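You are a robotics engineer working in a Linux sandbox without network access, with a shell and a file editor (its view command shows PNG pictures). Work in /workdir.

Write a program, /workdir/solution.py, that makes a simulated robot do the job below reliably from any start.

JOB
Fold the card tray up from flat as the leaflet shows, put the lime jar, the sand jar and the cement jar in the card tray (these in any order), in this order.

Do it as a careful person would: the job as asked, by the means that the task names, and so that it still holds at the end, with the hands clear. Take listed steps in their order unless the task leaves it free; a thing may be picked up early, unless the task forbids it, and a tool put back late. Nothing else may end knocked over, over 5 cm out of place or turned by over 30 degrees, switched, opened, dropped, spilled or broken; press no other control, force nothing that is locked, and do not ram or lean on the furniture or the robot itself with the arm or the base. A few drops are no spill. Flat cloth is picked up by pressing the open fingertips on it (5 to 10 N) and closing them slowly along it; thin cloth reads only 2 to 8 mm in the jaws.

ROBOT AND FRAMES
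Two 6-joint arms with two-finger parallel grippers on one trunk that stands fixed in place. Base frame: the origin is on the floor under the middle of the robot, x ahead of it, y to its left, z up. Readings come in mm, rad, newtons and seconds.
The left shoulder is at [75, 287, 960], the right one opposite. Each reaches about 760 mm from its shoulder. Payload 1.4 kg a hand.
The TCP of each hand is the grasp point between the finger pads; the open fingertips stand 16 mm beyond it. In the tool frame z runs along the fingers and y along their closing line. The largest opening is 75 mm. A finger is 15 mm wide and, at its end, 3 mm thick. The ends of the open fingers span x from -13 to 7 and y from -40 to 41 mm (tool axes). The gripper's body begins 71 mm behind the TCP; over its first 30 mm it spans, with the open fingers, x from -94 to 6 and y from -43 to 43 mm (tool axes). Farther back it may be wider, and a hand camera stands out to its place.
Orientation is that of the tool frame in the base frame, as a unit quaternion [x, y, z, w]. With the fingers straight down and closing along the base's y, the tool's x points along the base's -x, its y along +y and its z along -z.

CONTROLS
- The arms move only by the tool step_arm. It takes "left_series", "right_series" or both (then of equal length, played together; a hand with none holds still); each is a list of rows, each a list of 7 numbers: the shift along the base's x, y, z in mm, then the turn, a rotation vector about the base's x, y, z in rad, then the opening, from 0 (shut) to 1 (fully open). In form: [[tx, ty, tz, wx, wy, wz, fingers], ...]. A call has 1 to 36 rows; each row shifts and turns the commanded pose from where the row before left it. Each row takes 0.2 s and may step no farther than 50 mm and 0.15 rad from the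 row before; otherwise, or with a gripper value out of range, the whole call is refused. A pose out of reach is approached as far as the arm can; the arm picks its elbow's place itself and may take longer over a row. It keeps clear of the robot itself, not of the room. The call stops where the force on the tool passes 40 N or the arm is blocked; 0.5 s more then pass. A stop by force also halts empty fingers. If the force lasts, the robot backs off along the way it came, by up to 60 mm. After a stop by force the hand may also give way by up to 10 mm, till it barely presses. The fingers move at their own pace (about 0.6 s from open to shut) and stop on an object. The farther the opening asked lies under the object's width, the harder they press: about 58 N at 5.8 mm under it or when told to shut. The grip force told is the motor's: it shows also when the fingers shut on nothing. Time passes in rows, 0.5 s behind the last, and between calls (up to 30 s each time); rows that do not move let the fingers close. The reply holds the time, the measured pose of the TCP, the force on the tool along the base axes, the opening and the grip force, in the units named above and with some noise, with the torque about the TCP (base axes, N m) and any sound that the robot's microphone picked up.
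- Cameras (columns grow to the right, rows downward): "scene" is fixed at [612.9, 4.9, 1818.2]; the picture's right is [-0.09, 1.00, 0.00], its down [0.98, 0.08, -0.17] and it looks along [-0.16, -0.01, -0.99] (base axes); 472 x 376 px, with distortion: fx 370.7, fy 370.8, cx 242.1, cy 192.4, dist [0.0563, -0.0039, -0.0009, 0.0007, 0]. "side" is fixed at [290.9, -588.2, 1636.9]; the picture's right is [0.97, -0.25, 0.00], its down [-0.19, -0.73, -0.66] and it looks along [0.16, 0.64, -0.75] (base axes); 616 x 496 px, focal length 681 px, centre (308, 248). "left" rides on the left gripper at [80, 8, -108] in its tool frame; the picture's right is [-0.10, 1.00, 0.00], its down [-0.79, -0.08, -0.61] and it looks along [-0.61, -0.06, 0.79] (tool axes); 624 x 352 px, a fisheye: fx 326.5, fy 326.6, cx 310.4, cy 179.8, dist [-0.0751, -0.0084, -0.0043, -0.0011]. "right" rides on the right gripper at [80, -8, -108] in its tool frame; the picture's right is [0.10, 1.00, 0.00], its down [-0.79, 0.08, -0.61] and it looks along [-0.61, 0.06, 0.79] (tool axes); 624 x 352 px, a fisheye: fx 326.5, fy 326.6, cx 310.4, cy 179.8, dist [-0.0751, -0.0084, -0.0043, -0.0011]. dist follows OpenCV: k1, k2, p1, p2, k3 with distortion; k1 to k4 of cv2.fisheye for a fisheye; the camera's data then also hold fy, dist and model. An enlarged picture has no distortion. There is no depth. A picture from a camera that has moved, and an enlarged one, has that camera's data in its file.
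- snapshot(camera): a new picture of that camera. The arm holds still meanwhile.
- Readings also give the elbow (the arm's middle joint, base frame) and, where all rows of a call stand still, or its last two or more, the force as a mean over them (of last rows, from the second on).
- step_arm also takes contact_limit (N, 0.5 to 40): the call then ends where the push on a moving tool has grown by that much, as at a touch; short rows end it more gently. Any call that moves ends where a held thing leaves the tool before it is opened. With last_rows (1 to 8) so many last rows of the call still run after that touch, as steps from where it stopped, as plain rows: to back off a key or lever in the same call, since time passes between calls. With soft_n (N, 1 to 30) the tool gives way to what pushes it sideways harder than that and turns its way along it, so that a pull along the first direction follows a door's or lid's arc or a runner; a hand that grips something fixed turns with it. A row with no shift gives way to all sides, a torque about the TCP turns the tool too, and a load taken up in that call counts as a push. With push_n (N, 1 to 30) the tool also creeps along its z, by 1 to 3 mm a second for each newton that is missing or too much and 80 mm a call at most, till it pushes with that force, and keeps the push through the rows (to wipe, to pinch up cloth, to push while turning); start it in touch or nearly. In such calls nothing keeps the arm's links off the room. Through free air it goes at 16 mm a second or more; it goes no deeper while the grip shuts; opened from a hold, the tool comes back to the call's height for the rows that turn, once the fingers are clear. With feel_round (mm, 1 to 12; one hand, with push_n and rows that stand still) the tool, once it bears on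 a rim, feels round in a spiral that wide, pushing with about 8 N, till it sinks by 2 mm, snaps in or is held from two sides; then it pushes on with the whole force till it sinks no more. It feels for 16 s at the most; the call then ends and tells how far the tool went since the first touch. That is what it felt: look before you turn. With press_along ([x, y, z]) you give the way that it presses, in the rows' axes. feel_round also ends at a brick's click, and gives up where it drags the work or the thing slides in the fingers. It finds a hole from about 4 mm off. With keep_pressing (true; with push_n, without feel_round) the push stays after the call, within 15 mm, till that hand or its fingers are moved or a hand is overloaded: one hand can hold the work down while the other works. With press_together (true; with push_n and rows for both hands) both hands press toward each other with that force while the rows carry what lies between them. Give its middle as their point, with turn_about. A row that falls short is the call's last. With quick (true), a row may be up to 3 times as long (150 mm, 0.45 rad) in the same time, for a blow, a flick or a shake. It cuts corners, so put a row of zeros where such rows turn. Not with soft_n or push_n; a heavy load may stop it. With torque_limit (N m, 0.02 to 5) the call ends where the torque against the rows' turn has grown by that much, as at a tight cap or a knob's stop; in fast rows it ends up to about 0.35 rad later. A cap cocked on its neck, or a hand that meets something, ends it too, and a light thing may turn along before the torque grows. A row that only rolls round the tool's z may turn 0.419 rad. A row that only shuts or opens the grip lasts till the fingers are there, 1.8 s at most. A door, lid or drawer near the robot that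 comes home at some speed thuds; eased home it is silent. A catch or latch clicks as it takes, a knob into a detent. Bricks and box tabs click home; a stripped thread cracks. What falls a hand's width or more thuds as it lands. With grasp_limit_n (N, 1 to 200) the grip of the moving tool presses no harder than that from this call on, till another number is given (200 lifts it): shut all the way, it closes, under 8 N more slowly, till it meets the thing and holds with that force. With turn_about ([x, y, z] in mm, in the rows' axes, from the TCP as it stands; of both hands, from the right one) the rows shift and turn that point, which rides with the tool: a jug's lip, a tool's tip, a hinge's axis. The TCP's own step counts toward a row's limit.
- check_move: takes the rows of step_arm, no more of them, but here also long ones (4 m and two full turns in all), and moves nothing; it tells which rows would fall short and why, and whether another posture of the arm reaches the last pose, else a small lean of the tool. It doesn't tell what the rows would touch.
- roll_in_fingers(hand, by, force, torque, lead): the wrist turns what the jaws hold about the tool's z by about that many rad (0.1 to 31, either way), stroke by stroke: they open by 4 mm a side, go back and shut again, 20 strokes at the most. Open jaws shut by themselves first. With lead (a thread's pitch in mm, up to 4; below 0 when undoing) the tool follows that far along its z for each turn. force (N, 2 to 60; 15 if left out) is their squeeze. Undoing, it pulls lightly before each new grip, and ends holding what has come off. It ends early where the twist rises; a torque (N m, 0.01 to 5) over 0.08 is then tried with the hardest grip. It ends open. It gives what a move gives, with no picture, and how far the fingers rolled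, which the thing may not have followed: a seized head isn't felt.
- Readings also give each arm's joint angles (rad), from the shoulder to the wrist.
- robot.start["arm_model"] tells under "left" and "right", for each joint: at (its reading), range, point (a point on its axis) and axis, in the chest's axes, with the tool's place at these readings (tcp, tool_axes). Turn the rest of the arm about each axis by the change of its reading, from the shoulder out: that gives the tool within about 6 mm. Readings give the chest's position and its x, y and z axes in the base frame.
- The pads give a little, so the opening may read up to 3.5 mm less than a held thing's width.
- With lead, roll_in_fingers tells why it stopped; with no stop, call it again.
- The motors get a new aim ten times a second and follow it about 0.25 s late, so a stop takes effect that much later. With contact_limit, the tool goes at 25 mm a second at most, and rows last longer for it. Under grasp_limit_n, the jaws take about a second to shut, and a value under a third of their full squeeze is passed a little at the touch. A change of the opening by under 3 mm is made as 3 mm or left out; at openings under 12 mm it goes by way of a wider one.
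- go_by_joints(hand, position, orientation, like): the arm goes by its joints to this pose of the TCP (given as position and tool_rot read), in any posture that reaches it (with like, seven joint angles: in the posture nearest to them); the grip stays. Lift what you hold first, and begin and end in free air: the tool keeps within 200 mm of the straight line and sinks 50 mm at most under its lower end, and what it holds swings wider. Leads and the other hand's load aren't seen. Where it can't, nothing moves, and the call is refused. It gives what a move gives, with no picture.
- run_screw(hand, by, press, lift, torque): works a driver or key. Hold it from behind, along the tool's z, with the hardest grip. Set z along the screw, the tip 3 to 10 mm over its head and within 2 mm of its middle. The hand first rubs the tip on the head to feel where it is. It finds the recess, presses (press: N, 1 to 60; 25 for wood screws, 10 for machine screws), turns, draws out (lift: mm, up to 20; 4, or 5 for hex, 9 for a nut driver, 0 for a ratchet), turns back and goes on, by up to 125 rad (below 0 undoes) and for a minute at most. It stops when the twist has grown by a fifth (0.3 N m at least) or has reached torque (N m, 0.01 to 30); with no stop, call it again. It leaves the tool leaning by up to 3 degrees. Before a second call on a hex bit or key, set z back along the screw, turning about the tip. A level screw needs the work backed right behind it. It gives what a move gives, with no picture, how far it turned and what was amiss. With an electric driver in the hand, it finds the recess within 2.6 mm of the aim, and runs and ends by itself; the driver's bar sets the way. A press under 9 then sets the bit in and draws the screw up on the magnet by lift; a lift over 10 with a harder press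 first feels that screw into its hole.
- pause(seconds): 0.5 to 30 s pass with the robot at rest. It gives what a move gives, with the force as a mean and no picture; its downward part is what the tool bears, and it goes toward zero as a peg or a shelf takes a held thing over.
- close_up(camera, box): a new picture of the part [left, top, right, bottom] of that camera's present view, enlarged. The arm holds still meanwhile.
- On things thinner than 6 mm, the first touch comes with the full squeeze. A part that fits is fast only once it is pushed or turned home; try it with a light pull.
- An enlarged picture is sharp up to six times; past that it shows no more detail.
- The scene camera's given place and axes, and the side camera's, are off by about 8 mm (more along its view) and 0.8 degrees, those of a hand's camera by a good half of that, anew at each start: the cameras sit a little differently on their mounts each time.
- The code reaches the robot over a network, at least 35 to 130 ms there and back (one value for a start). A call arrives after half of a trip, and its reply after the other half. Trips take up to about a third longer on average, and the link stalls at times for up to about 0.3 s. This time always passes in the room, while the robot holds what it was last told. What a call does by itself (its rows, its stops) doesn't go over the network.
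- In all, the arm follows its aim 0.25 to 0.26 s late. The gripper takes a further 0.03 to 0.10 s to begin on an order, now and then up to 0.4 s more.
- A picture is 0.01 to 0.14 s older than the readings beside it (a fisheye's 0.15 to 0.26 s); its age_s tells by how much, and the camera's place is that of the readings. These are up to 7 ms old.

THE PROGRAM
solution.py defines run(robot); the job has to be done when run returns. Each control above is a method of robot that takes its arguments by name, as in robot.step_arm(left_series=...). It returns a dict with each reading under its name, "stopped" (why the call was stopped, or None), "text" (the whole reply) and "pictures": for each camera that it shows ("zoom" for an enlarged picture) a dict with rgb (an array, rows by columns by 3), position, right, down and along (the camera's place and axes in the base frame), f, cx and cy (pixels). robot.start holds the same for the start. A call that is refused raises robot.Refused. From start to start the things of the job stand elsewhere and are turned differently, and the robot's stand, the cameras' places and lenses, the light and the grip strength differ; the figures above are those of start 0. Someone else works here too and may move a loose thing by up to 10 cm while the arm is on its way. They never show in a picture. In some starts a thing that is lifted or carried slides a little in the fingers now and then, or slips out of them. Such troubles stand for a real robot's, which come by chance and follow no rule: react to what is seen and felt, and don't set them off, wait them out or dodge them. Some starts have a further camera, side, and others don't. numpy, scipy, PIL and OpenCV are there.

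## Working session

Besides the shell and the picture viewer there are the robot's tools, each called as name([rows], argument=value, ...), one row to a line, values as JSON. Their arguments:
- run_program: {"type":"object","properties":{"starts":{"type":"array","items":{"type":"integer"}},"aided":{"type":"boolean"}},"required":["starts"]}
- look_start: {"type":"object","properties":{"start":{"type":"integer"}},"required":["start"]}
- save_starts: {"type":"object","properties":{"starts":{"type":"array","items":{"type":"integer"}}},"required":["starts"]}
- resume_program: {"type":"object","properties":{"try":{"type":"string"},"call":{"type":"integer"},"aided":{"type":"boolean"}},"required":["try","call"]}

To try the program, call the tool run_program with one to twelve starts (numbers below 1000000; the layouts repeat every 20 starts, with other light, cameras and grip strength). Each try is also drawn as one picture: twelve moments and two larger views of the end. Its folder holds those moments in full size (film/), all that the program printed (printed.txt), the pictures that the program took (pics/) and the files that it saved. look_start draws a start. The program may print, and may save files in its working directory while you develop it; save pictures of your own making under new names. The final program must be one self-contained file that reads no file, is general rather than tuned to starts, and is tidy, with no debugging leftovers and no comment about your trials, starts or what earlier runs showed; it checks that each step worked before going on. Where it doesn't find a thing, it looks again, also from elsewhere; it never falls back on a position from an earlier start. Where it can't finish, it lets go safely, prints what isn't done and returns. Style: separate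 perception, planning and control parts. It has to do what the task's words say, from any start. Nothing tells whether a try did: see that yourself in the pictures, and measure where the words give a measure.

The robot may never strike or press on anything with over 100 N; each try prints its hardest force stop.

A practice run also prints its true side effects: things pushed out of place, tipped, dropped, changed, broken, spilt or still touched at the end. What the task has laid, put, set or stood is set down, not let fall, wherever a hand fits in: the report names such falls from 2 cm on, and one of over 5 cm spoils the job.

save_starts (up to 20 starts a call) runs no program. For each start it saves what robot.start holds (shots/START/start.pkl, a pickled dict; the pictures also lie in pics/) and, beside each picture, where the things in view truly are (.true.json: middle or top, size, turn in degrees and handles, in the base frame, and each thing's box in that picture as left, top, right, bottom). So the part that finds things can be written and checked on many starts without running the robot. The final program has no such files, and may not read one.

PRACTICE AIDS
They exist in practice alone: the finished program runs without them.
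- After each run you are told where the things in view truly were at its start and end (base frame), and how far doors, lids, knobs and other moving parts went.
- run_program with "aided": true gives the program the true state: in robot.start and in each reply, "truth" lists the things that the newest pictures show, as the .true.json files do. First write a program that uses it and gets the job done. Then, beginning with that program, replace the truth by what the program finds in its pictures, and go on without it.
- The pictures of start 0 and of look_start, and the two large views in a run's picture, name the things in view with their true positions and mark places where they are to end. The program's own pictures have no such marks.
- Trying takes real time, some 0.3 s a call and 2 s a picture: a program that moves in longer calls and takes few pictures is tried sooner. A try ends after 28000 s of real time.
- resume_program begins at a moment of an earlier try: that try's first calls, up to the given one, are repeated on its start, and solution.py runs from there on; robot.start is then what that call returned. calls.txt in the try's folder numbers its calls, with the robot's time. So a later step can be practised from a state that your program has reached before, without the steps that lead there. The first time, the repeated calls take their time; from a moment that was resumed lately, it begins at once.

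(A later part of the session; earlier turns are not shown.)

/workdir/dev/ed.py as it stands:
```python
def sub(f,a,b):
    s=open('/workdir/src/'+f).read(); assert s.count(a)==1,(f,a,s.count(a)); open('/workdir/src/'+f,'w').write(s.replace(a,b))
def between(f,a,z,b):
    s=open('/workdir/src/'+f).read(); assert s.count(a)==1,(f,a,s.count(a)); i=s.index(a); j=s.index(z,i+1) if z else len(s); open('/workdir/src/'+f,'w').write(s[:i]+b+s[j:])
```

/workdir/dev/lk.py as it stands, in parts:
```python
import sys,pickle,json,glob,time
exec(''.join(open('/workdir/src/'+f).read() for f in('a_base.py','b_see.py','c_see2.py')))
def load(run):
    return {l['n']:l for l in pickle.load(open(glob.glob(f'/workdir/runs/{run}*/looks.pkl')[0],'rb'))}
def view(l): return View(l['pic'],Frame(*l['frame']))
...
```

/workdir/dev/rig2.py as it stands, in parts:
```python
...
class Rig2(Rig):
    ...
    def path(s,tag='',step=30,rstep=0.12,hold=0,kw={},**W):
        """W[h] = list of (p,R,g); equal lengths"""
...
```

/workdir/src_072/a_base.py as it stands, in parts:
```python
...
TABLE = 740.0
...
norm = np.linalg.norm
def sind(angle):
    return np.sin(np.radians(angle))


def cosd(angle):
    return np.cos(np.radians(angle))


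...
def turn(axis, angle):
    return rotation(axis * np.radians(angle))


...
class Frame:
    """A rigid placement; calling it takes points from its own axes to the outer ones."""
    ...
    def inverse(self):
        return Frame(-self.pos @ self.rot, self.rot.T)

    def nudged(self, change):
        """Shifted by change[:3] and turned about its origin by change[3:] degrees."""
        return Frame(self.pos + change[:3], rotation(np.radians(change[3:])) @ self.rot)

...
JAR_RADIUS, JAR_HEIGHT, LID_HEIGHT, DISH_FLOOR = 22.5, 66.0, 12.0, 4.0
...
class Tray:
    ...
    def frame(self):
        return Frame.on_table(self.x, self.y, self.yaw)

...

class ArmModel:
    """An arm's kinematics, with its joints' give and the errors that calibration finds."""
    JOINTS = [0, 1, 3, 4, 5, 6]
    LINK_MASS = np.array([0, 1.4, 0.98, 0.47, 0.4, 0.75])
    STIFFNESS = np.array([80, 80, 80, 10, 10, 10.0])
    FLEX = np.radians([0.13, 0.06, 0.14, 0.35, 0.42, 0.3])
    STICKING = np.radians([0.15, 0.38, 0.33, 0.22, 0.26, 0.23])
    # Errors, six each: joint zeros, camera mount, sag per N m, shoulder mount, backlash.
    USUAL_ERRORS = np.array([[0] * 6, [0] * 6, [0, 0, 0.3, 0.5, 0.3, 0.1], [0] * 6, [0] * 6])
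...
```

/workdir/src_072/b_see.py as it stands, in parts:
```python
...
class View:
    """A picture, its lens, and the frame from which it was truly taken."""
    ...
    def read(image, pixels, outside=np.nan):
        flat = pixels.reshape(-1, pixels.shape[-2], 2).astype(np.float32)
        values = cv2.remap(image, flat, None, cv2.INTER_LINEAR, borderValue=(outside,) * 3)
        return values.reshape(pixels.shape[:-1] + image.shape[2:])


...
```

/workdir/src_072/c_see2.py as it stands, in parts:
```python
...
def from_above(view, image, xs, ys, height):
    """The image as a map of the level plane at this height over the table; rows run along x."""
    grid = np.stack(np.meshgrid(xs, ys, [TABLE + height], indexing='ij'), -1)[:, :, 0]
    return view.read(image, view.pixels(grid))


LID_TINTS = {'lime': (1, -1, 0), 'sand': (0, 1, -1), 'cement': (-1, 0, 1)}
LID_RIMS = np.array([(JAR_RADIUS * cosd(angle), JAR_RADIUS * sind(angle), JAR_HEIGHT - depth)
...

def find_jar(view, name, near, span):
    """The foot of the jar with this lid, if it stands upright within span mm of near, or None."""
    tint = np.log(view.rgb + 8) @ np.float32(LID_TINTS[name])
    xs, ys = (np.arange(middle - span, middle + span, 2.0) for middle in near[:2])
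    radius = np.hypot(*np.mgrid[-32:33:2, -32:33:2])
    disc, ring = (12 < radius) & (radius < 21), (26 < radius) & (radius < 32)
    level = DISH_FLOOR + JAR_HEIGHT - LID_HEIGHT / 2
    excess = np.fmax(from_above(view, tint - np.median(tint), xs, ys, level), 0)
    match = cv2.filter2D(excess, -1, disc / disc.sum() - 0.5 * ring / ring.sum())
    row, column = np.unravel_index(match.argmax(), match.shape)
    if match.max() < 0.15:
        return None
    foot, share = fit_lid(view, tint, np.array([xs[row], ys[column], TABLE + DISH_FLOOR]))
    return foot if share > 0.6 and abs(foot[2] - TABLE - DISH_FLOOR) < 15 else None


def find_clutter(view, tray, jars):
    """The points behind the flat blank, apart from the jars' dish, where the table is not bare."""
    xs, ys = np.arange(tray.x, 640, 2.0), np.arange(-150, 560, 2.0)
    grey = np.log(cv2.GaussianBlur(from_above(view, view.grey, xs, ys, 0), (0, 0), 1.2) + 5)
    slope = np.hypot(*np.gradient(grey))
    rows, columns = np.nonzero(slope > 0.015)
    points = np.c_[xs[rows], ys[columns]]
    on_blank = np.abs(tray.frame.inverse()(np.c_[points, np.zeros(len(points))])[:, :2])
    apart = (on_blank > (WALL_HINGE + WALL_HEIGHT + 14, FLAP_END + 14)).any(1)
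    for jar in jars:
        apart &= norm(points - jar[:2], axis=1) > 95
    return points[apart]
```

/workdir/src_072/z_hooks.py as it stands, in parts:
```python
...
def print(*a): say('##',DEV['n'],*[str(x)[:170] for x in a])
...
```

```bash
cd /workdir && cp -r src src_078 && cat dev/ed.py && python3 - <<'E'
exec(open('dev/ed.py').read())
between('c_see2.py',"LID_TINTS = {","def find_clutter",'''# Each lid's log(red / green) and log(green / blue), beyond those of the table.
LID_COLOURS = {'lime': (0.62, 0.06), 'sand': (0.14, 0.62), 'cement': (-0.24, -0.29)}
SPOKES = np.array([(cosd(angle), sind(angle), 0) for angle in range(0, 360, 6)])


def lid_likeness(view, name):
    """About 1 where the picture has this lid's colour, and 0 on the table and on card."""
    colour = -np.diff(np.log(cv2.GaussianBlur(view.rgb, (0, 0), 0.5) + 8))
    colour -= np.median(colour[view.grey >= np.percentile(view.grey, 75)], 0)
    a, b = np.divide(LID_COLOURS[name], norm(LID_COLOURS[name]) ** 2)
    return np.fmax(0, colour @ (a, b) - 1.2 * np.abs(colour @ (-b, a))).astype(np.float32)


def jar_outline(view, jar, low, high):
    """The outline of a jar's part between two heights: points on the jar, their pixels and the
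    outward normals in the picture."""
    eye = jar.inverse()(view.frame.pos)
    facing = SPOKES @ eye > JAR_RADIUS
    parts = [(JAR_RADIUS * spoke + height * Z, Z, spoke)
             for spoke in SPOKES[facing != np.roll(facing, 1)] for height in np.arange(low + 2, high, 2)]
    for height, end, end_shows in ((high, Z, eye[2] > high), (low, -Z, eye[2] < low == 0)):
        parts += [(JAR_RADIUS * spoke + height * Z, np.cross(Z, spoke), end if shows else spoke)
                  for spoke, shows in zip(SPOKES, facing) if shows != end_shows]
    points, tangents, outward = np.transpose(parts, (1, 0, 2))
    pixels = view.pixels(jar(points))
    along, out = (view.pixels(jar(points + step)) - pixels for step in (tangents, outward))
    normals, lengths = along[:, ::-1] * (1, -1), norm(along, axis=1)
    normals *= (np.sign((normals * out).sum(1)) / (lengths + 1e-9))[:, None]
    keep = lengths > 0.4 * lengths.max()
    return points[keep], pixels[keep], normals[keep]


def fit_lid(view, likeness, guess):
    """Fits a jar's frame to its lid's outline; gives it and the share of that outline which fits."""
    def adjusted(change):
        lid = Frame((0, 0, JAR_HEIGHT - LID_HEIGHT / 2))
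        return (guess @ lid).nudged([*change[:3], 0, 0, change[3]]) @ lid.inverse()

    change = np.zeros(4)
    for reach in (0.45, 0.3, 0.2, 0.15):
        points, spots, normals = jar_outline(view, adjusted(change), JAR_HEIGHT - LID_HEIGHT, JAR_HEIGHT)
        size = np.ptp(spots, axis=0).max() / 2
        offsets = np.linspace(-1, 1, 41) * (reach * size + 2)
        values = view.read(likeness, spots[:, None] + offsets[:, None] * normals[:, None])
        drops = np.fmax(0, values[:, :-1] - values[:, 1:])
        drops *= np.abs(offsets[:-1] - offsets[drops.argmax(1), None]) < 2
        weights, clear = drops ** 2 + 1e-12, drops.sum(1) > 0.2
        edge = spots + normals * (weights @ (offsets[:-1] + offsets[1:]) / 2 / weights.sum(1))[:, None]

        def residuals(values):
            misfit = ((view.pixels(adjusted(values)(points)) - edge) * normals).sum(1)
            return np.r_[misfit * clear, values / (30, 30, 2, 30)]

        fit = least_squares(residuals, change, loss='soft_l1', xtol=1e-3)
        change = fit.x
    return adjusted(change), np.mean(clear & (np.abs(fit.fun[:-4]) < 1 + size / 40))


def body_contrast(view, jar):
    """From 0 to 1, how clearly the picture has an edge all round the jar's glass."""
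    _, spots, normals = jar_outline(view, jar, 0, JAR_HEIGHT - LID_HEIGHT)
    offsets = np.linspace(-0.08, 0.08, 9) * np.ptp(spots, axis=0).max()
    grey = np.log(view.read(view.grey, spots[:, None] + offsets[:, None] * normals[:, None]) + 8)
    return np.clip(np.nan_to_num(np.ptp(grey, axis=1)) / 0.12, 0, 1).mean()


def find_jar(view, name, near, span, expected=None):
    """The frame of the jar with this lid, upright or on its side within span mm of near, or None."""
    def best_match(plan, inside, around):
        match = cv2.filter2D(plan, -1, inside / inside.sum() - 0.5 * around / around.sum())
        row, column = np.unravel_index(match.argmax(), match.shape)
        return match.max(), xs[row], ys[column]

    likeness = lid_likeness(view, name)
    xs, ys = (np.arange(middle - span, middle + span, 2.0) for middle in near[:2])
    high, low = (np.nan_to_num(from_above(view, likeness, xs, ys, level)) for level in (64, 34))
    grid = np.mgrid[-32:33:2, -32:33:2].transpose(1, 2, 0)
    radius = norm(grid, axis=-1)
    _, x, y = best_match(high, (12 < radius) & (radius < 21), (26 < radius) & (radius < 32))
    guesses, bands = [Frame((x, y, TABLE + DISH_FLOOR))] + [expected] * (expected is not None), []
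    for yaw in range(0, 180, 15):
        beyond = (np.abs(grid @ turn(Z, yaw)[:2, :2]) - (LID_HEIGHT / 2, JAR_RADIUS)).max(-1)
        bands.append((*best_match(low, beyond < -1, (3 < beyond) & (beyond < 9)), yaw))
    _, x, y, yaw = max(bands)
    for heading in (yaw, yaw + 180):
        lid = Frame((x, y, TABLE + JAR_RADIUS + 1), turn(Z, heading) @ turn(V, 90))
        guesses.append(lid @ Frame((0, 0, LID_HEIGHT / 2 - JAR_HEIGHT)))
    fits = []
    for guess in guesses:
        jar, share = fit_lid(view, likeness, guess)
        if share > 0.6 and abs(jar.pos[2] - guess.pos[2]) < 15:
            fits.append((share + (1 if stands(jar) else body_contrast(view, jar)), jar))
    return max(fits, key=lambda fit: fit[0])[1] if fits else None


''')
sub('a_base.py','''class ArmModel:''','''def stands(jar):
    """A jar's frame lies in the middle of its foot, with z toward its lid."""
    return jar.rot[2, 2] > 0.5


class ArmModel:''')
E
cat > dev/t36.py <<'E'
exec(open('/workdir/dev/lk.py').read().split("if __name__")[0])
np.set_printoptions(suppress=True,precision=1,linewidth=200)
log=[]; _f=fit_lid
def fit_lid(v,l,g):
    j,s=_f(v,l,g); log.append(f"{'U' if stands(j) else 'L'}{s:.2f}"+('' if stands(j) or s<.45 else f'/{body_contrast(v,j):.2f}')); return j,s
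ims=[]
for r in sys.argv[1:]:
    d=pickle.load(open(glob.glob(f'/workdir/runs/{r}*/jars.pkl')[0],'rb'))
    for k,l in enumerate(d):
        v=view(l); im=np.ascontiguousarray(v.rgb[...,::-1].astype(np.uint8))
        for i,n in enumerate(LID_COLOURS):
            if k>1 and (k-2)%3!=i: continue
            t=l['T'][n]; log.clear(); t0=time.time(); j=find_jar(v,n,*(((430,-30),370) if k<2 else (t['centre'],140)))
            print(r,k,n,t['tilt'],*log,None if j is None else (j((0,0,33))-t['centre'],'' if stands(j) else round(np.degrees(np.arctan2(*j.rot[1::-1,2])))),f'{time.time()-t0:.1f}s')
E
python3 dev/t36.py 077 078
```

```text
def sub(f,a,b):
    s=open('/workdir/src/'+f).read(); assert s.count(a)==1,(f,a,s.count(a)); open('/workdir/src/'+f,'w').write(s.replace(a,b))
def between(f,a,z,b):
    s=open('/workdir/src/'+f).read(); assert s.count(a)==1,(f,a,s.count(a)); i=s.index(a); j=s.index(z,i+1) if z else len(s); open('/workdir/src/'+f,'w').write(s[:i]+b+s[j:])
077 0 lime 17 U1.00 L0.76/0.62 L0.70/0.86 (array([-0.2,  9.1,  0. ]), '') 0.1s
077 0 sand 89 U0.33 L0.98/0.94 L1.00/0.47 (array([ 1.8, -1.6, -1.5]), 98) 0.1s
077 0 cement 0 U1.00 L0.69/0.67 L0.70/0.56 (array([-0.1,  1.4,  4. ]), '') 0.1s
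077 1 lime 17 U1.00 L0.50/0.67 L0.48/0.89 (array([-0.8,  8.8, -0. ]), '') 0.1s
077 1 sand 89 U0.17 L0.69/0.88 L0.94/0.58 (array([ 1.6, -2.4, -2.1]), 98) 0.1s
077 1 cement 0 U1.00 L0.52/0.50 L0.48/0.81 (array([-0.5,  1.3,  4. ]), '') 0.1s
077 2 lime 17 U1.00 L0.39 L0.41 (array([-1.2,  8.7, -0. ]), '') 0.1s
077 3 sand 89 U0.15 L0.45/0.93 L0.91/0.62 (array([-7.8, 55.5, 10.2]), -82) 0.1s
077 4 cement 0 U0.95 L0.43 L0.39 (array([-0.7,  0.8,  3.9]), '') 0.1s
077 5 lime 17 U0.98 L0.29 L0.56/0.84 (array([-1.6,  7.1, -0.2]), '') 0.1s
077 6 sand 89 U0.23 L0.98/0.97 L0.43 (array([-2.7, -2.6,  8.9]), 97) 0.1s
077 7 cement 0 U1.00 L0.37 L0.61/0.61 (array([-0.9, -1.1,  3.4]), '') 0.1s
078 0 lime 0 U0.93 L0.56/0.84 L0.56/0.92 (array([ 0.9, -0.9,  1.8]), '') 0.1s
078 0 sand 0 U1.00 L0.59/0.77 L0.73/0.65 (array([-2.1,  0.7,  4. ]), '') 0.1s
078 0 cement 89 U0.37 L0.94/0.35 L1.00/0.91 (array([-0.8,  1.2,  1.2]), -146) 0.1s
078 1 lime 0 U1.00 L0.48/0.89 L0.44 (array([-0.7, -0.6,  2.1]), '') 0.1s
078 1 sand 0 U1.00 L0.46/0.89 L0.43 (array([-2.3,  0.1,  3.8]), '') 0.1s
078 1 cement 89 U0.27 L1.00/0.43 L1.00/1.00 (array([-1.1,  0.2,  1.2]), -148) 0.1s
078 2 lime 0 U1.00 L0.43 L0.30 (array([-2.6,  1.2,  5.5]), '') 0.1s
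078 3 sand 0 U0.87 L0.29 L0.50/0.70 (array([-3.1,  0.8,  4.1]), '') 0.1s
078 4 cement 89 U0.20 L1.00/0.48 L0.98/1.00 (array([-2.4,  1.8,  4.5]), -147) 0.1s
078 5 lime 0 U1.00 L0.40 L0.65/0.78 (array([ 0.2, -0.4,  1.9]), '') 0.1s
078 6 sand 0 U0.63 L0.57/0.32 L0.57/0.12 (array([5.2, 0.5, 4. ]), '') 0.1s
078 7 cement 89 U0.22 L1.00/0.49 L0.59/0.86 (array([-46.2, -31.6,   1.7]), 32) 0.1s
```

```bash
cd /workdir && cat > dev/t37.py <<'E'
exec(open('/workdir/dev/lk.py').read().split("if __name__")[0])
fits=[]; _f=fit_lid
def fit_lid(v,l,g):
    j,s=_f(v,l,g); fits.append(j); return j,s
rows=[]
for a in sys.argv[1:]:
    r,k,n=a.split(':'); l=pickle.load(open(glob.glob(f'/workdir/runs/{r}*/jars.pkl')[0],'rb'))[int(k)]
    v=view(l); t=l['T'][n]; fits.clear(); find_jar(v,n,t['centre'],140)
    c=v.pixels(t['centre']); h=norm(v.pixels(t['centre']+(60,0,0))-c); s=150/h; M=np.array([[s,0,150-s*c[0]],[0,s,150-s*c[1]]])
    im=cv2.warpAffine(v.rgb[...,::-1].astype(np.uint8),M,(300,300),flags=cv2.INTER_CUBIC); lk=cv2.cvtColor(cv2.warpAffine(np.clip(lid_likeness(v,n)*200,0,255).astype(np.uint8),M,(300,300)),cv2.COLOR_GRAY2BGR)
    row=[im]
    for j in fits[-2:]:
        o=lk.copy()
        for p in jar_outline(v,j,54,66)[1]: cv2.circle(o,tuple((M@(*p,1)).astype(int).tolist()),1,(0,0,255),-1)
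        for p in jar_outline(v,j,0,54)[1]: cv2.circle(o,tuple((M@(*p,1)).astype(int).tolist()),1,(0,255,0),-1)
        row.append(o)
    rows.append(np.hstack(row))
while len(rows)%2: rows.append(rows[0]*0)
cv2.imwrite('/workdir/pics/m.png',np.vstack([np.hstack(rows[k:k+2]) for k in range(0,len(rows),2)]))
E
python3 dev/t37.py 077:3:sand 078:7:cement 077:6:sand 078:4:cement
```

```text
(no output)
```

View /workdir/pics/m.png

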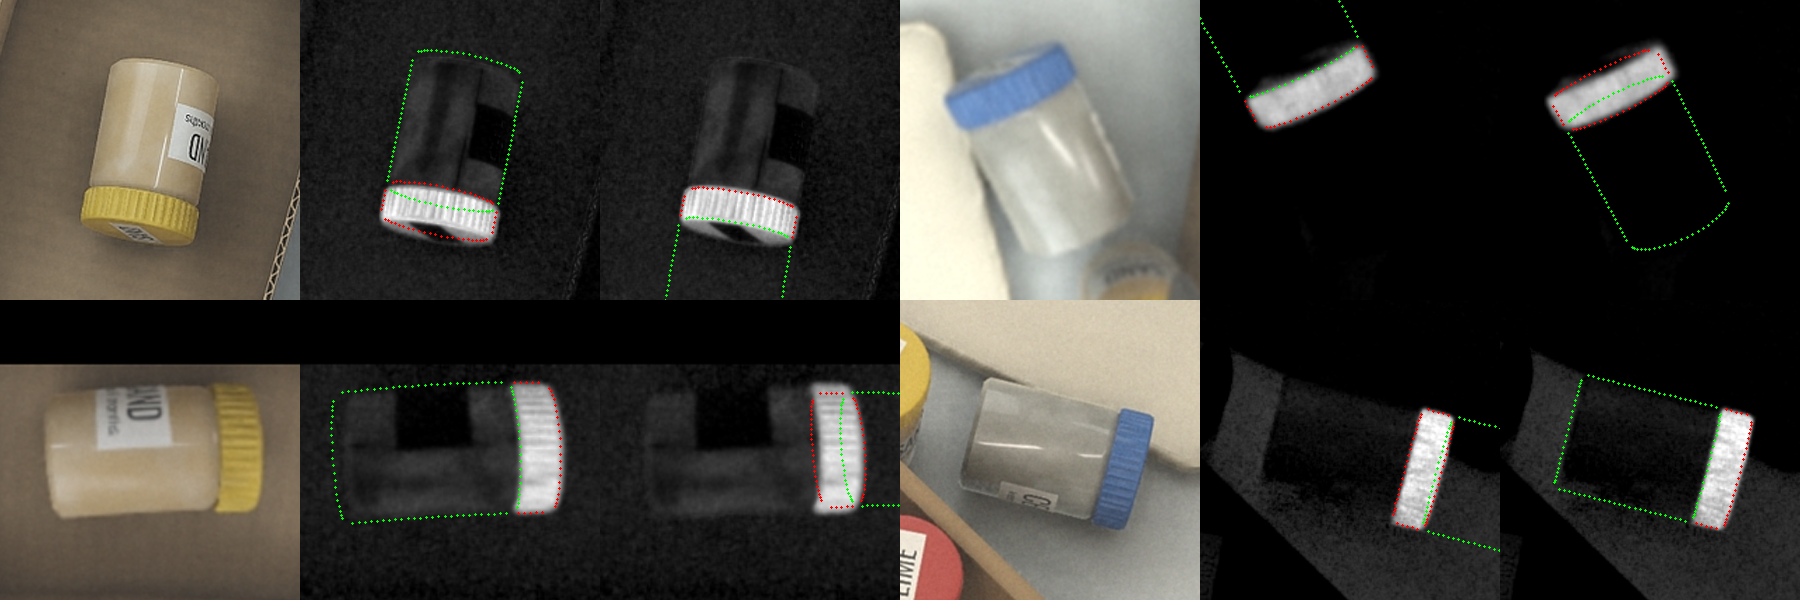

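```bash
cd /workdir && python3 - <<'E'
exec(open('dev/ed.py').read())
between('c_see2.py',"def find_jar(","def find_clutter",'''def find_jar(view, name, near, span):
    """The frame of the jar with this lid, upright or on its side within span mm of near, or None."""
    def best_match(plan, inside, around):
        match = cv2.filter2D(plan, -1, inside / inside.sum() - 0.5 * around / around.sum())
        row, column = np.unravel_index(match.argmax(), match.shape)
        return match.max(), xs[row], ys[column]

    likeness = lid_likeness(view, name)
    xs, ys = (np.arange(middle - span, middle + span, 2.0) for middle in near[:2])
    high, low = (np.nan_to_num(from_above(view, likeness, xs, ys, level)) for level in (64, 34))
    grid = np.mgrid[-32:33:2, -32:33:2].transpose(1, 2, 0)
    radius = norm(grid, axis=-1)
    _, x, y = best_match(high, (12 < radius) & (radius < 21), (26 < radius) & (radius < 32))
    upright, share = fit_lid(view, likeness, Frame((x, y, TABLE + DISH_FLOOR)))
    if share > 0.6 and abs(upright.pos[2] - TABLE - DISH_FLOOR) < 15:
        return upright
    bands = []
    for yaw in range(0, 180, 15):
        beyond = (np.abs(grid @ turn(Z, yaw)[:2, :2]) - (LID_HEIGHT / 2, JAR_RADIUS)).max(-1)
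        bands.append((*best_match(low, beyond < -1, (3 < beyond) & (beyond < 9)), yaw))
    _, x, y, yaw = max(bands)
    lids = [Frame((x, y, TABLE + JAR_RADIUS + 1), turn(Z, yaw + half) @ turn(V, 90)) for half in (0, 180)]
    lying, shares = zip(*[fit_lid(view, likeness, lid @ LID.inverse()) for lid in lids])
    return max(lying, key=lambda jar: body_contrast(view, jar)) if max(shares) > 0.78 else None


''')
sub('c_see2.py','''        lid = Frame((0, 0, JAR_HEIGHT - LID_HEIGHT / 2))
        return (guess @ lid).nudged([*change[:3], 0, 0, change[3]]) @ lid.inverse()

    change = np.zeros(4)
''','''        return (guess @ LID).nudged([*change[:3], 0, 0, change[3]]) @ LID.inverse()

    change, spread = np.zeros(4), (30, 30, 2 if stands(guess) else 0.3, 30)
''')
sub('c_see2.py','values / (30, 30, 2, 30)]','values / spread]')
sub('c_see2.py','''for angle in range(0, 360, 6)])
''','''for angle in range(0, 360, 6)])
LID = Frame((JAR_HEIGHT - LID_HEIGHT / 2) * Z)
''')
E
python3 dev/t36.py 077 078 | grep ' 89 '; ls runs/074_start100/pics | tail -20; ls runs/074_start118/pics | tail -22; cat runs/074_start118/pics/$(ls runs/074_start118/pics | grep right.json | tail -1)
```

```text
077 0 sand 89 U0.33 L1.00/0.94 L1.00/0.48 (array([ 1.6, -1.6, -1.5]), 98) 0.1s
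077 1 sand 89 U0.17 L0.65/0.88 L0.96/0.58 (array([ 1.5, -2.3, -1.5]), 98) 0.1s
077 3 sand 89 U0.15 L0.47/0.93 L0.81/0.61 (array([-0.4, -1.9, -1.5]), 96) 0.1s
077 6 sand 89 U0.23 L0.94/0.99 L0.48/0.76 (array([ 0.1, -0.1, -1.1]), 98) 0.1s
078 0 cement 89 U0.37 L0.94/0.35 L1.00/0.91 (array([-0.8,  1.3,  1.5]), -146) 0.2s
078 1 cement 89 U0.27 L1.00/0.43 L1.00/1.00 (array([-1.2,  0.4,  1.5]), -148) 0.1s
078 4 cement 89 U0.20 L1.00/0.48 L0.98/1.00 (array([-1.8,  0.5,  1.5]), -147) 0.1s
078 7 cement 89 U0.22 L1.00/0.49 L0.50/0.86 (array([ 0.2, -0.6,  1.2]), -145) 0.1s
434_right.json
434_right.png
437_right.json
437_right.png
443_left.json
443_left.png
457_zoom.json
457_zoom.png
458_scene.json
458_scene.png
464_right.json
464_right.png
467_right.json
467_right.png
473_left.json
473_left.png
489_zoom.json
489_zoom.png
490_scene.json
490_scene.png
553_zoom.json
553_zoom.png
554_scene.json
554_scene.png
557_right.json
557_right.png
562_right.json
562_right.png
567_right.json
567_right.png
574_zoom.json
574_zoom.png
575_zoom.json
575_zoom.png
576_scene.json
576_scene.png
579_right.json
579_right.png
584_right.json
584_right.png
590_right.json
590_right.png
{"position": [190.9, -65.9, 1067.8], "right": [-0.125, 0.9911, -0.0461], "down": [0.5721, 0.1099, 0.8128], "along": [0.8106, 0.0752, -0.5808], "f": 326.5, "cx": 310.4, "cy": 179.8, "fy": 326.6, "dist": [-0.0751, -0.0084, -0.0043, -0.0011], "model": "fisheye", "age_s": 0.189}
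```

```bash
cd /workdir && cat > dev/t38.py <<'E'
import sys,glob,json,re,os,pickle
def ns(d):
    g={'__name__':'__main__'}; exec(''.join(open(f'/workdir/{d}/'+f).read() for f in('a_base.py','b_see.py','c_see2.py')),g); return g
O,N=ns('src_078'),ns('src'); import numpy as np,cv2
np.set_printoptions(suppress=True,precision=1,linewidth=200)
D=[];cnt=0
for d in sorted(glob.glob('/workdir/runs/07[24]*')):
    L=open(d+'/out.txt').read(); m=re.search(r'== (\d+) put the',L); n0=int(m[1]) if m else 9999
    sv=re.search(r'== (\d+) survey',L); sv=int(sv[1])
    for f in sorted(glob.glob(d+'/pics/*.json')):
        b=os.path.basename(f); n=int(b[:3])
        if not(n>n0 and('right' in b or 'scene' in b) or sv<n<sv+6 and 'scene' in b): continue
        p=json.load(open(f)); p['rgb']=cv2.imread(f[:-5]+'.png')[...,::-1]
        vo,vn=O['View'](p),N['View'](p)
        if 'scene' in b: jobs=[(k,(430,-30),370) for k in N['LID_COLOURS']]
        else:
            m=re.search(rf'\nJ {n} (\w+) \[(.*?)\]',L)
            if not m: continue
            jobs=[(m[1],[float(x) for x in m[2].split(',')],140)]
        for j in jobs:
            a,c=O['find_jar'](vo,*j),N['find_jar'](vn,*j); cnt+=1
            if a is None or c is None or not N['stands'](c) or np.abs(c.pos-a).max()>3: print(d[-12:],b,j[0],a,None if c is None else (c.pos,N['stands'](c)))
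            else: D.append([*(c.pos-a),'scene' in b])
D=np.array(D)
for s in(0,1): print(s,(D[:,3]==s).sum(),D[D[:,3]==s].mean(0),D[D[:,3]==s].std(0))
E
python3 dev/t38.py
```

```text
s/072_start0 495_right.json lime [ 474.5 -165.8  746.8] (array([ 468.9, -172.1,  751.7]), np.True_)
074_start107 473_scene.json sand None (array([404. ,  61.8, 745.8]), np.True_)
074_start107 503_scene.json sand None (array([404. ,  61.4, 745.9]), np.True_)
074_start109 498_scene.json sand None (array([443.5, 195.2, 763.5]), np.False_)
074_start109 533_scene.json sand None (array([415.6, 178.2, 763.5]), np.False_)
074_start110 624_right.json cement None None
074_start118 477_scene.json lime None (array([378.7, -58.5, 763.5]), np.False_)
074_start118 524_scene.json lime None (array([378.5, -58.5, 763.5]), np.False_)
074_start118 554_scene.json lime None (array([378.5, -58.5, 763.5]), np.False_)
074_start118 576_scene.json lime None (array([378.6, -58.5, 763.5]), np.False_)
0 1 [-0.  -0.1 -0.1  0. ] [0. 0. 0. 0.]
1 205 [0. 0. 0. 1.] [0.2 0.2 0.4 0. ]
```

```bash
cd /workdir && grep '^J' runs/074_start109/out.txt | head -20; ls runs/074_start109/pics | grep png | tail -22 | tr '\n' ' '; python3 - <<'E'
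import cv2,numpy as np
a=[cv2.resize(cv2.imread(f'/workdir/runs/074_start109/pics/{n}_scene.png')[60:260,120:380],None,fx=3,fy=3,interpolation=cv2.INTER_CUBIC) for n in(498,533)]
cv2.imwrite('/workdir/pics/m.png',np.hstack(a))
E
```

```text
J 394 sand [359,-105,746] [ 0.5 -0.7  2.1]
J 397 sand [359,-104,745] [0.4 0.2 1.4]
J 423 cement [441,-101,741] [ 0.8 -0.5 -3.2]
J 427 cement [442,-101,742] [ 1.4  0.2 -1.6]
J 449 sand None 
J 459 lime [279,-105,744] [ 2.8  1.7 -0.5]
J 462 lime [279,-105,744] [2.1 1.1 0.4]
J 483 sand None 
384_left.png 395_left.png 407_left.png 435_zoom.png 436_scene.png 441_right.png 444_right.png 450_left.png 465_zoom.png 466_scene.png 471_right.png 475_right.png 482_left.png 497_zoom.png 498_scene.png 501_right.png 508_right.png 511_right.png 518_left.png 532_zoom.png 533_scene.png 536_right.png 
```

View /workdir/pics/m.png

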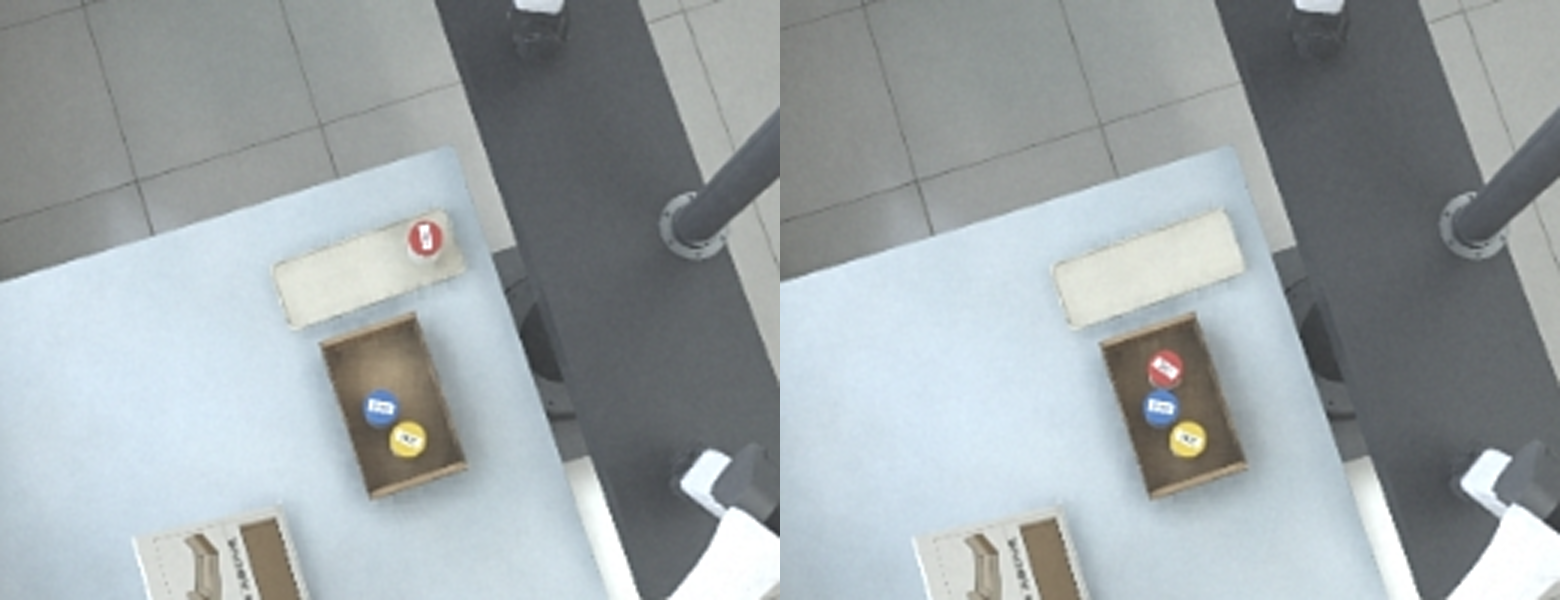

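```bash
cd /workdir && cat > dev/t39.py <<'E'
exec(open('/workdir/dev/lk.py').read().split("if __name__")[0])
fits=[]; _f=fit_lid
def fit_lid(v,l,g):
    j,s=_f(v,l,g); fits.append(j); print(g.pos,j.pos,s); return j,s
rows=[]
for f,n,near in (('074_start109/pics/498_scene','sand',(410,140)),('072_start0/pics/495_right','lime',(474,-165)),('074_start110/pics/624_right','cement',None)):
    p=json.load(open(f'runs/{f}.json')); p['rgb']=cv2.imread(f'runs/{f}.png')[...,::-1]; v=View(p); fits.clear()
    find_jar(v,n,near or (430,-100),140); c0=fits[0].pos+(0,0,60)
    c=v.pixels(c0); h=norm(v.pixels(c0+(0,60,0))-c); s=150/h; M=np.array([[s,0,150-s*c[0]],[0,s,150-s*c[1]]])
    im=cv2.warpAffine(v.rgb[...,::-1].astype(np.uint8),M,(300,300),flags=cv2.INTER_CUBIC); o=cv2.cvtColor(cv2.warpAffine(np.clip(lid_likeness(v,n)*200,0,255).astype(np.uint8),M,(300,300)),cv2.COLOR_GRAY2BGR)
    for p in jar_outline(v,fits[0],54,66)[1]: cv2.circle(o,tuple((M@(*p,1)).astype(int).tolist()),1,(0,0,255),-1)
    rows+=[im,o]
cv2.imwrite('/workdir/pics/m.png',np.hstack(rows))
E
python3 dev/t39.py
```

```text
[390. 144. 744.] [388.33108714 145.75474754 744.72372427] 0.5666666666666667
[355.57359313 111.57359313 763.5       ] [355.17140865 111.84122978 763.50162006] 0.9454545454545454
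[440.42640687 196.42640687 763.5       ] [443.54077586 195.18936758 763.50198805] 0.8888888888888888
[ 472. -169.  744.] [ 469.29296835 -171.66009233  751.32577389] 1.0
[ 358. -240.  744.] [ 360.07734295 -248.15442418  744.15867198] 0.5714285714285714
[ 322.03847577 -248.          763.5       ] [ 321.60991917 -254.43965269  763.8194785 ] 0.39622641509433965
[ 425.96152423 -188.          763.5       ] [ 432.2776133  -201.41177868  763.47832266] 0.2909090909090909
```

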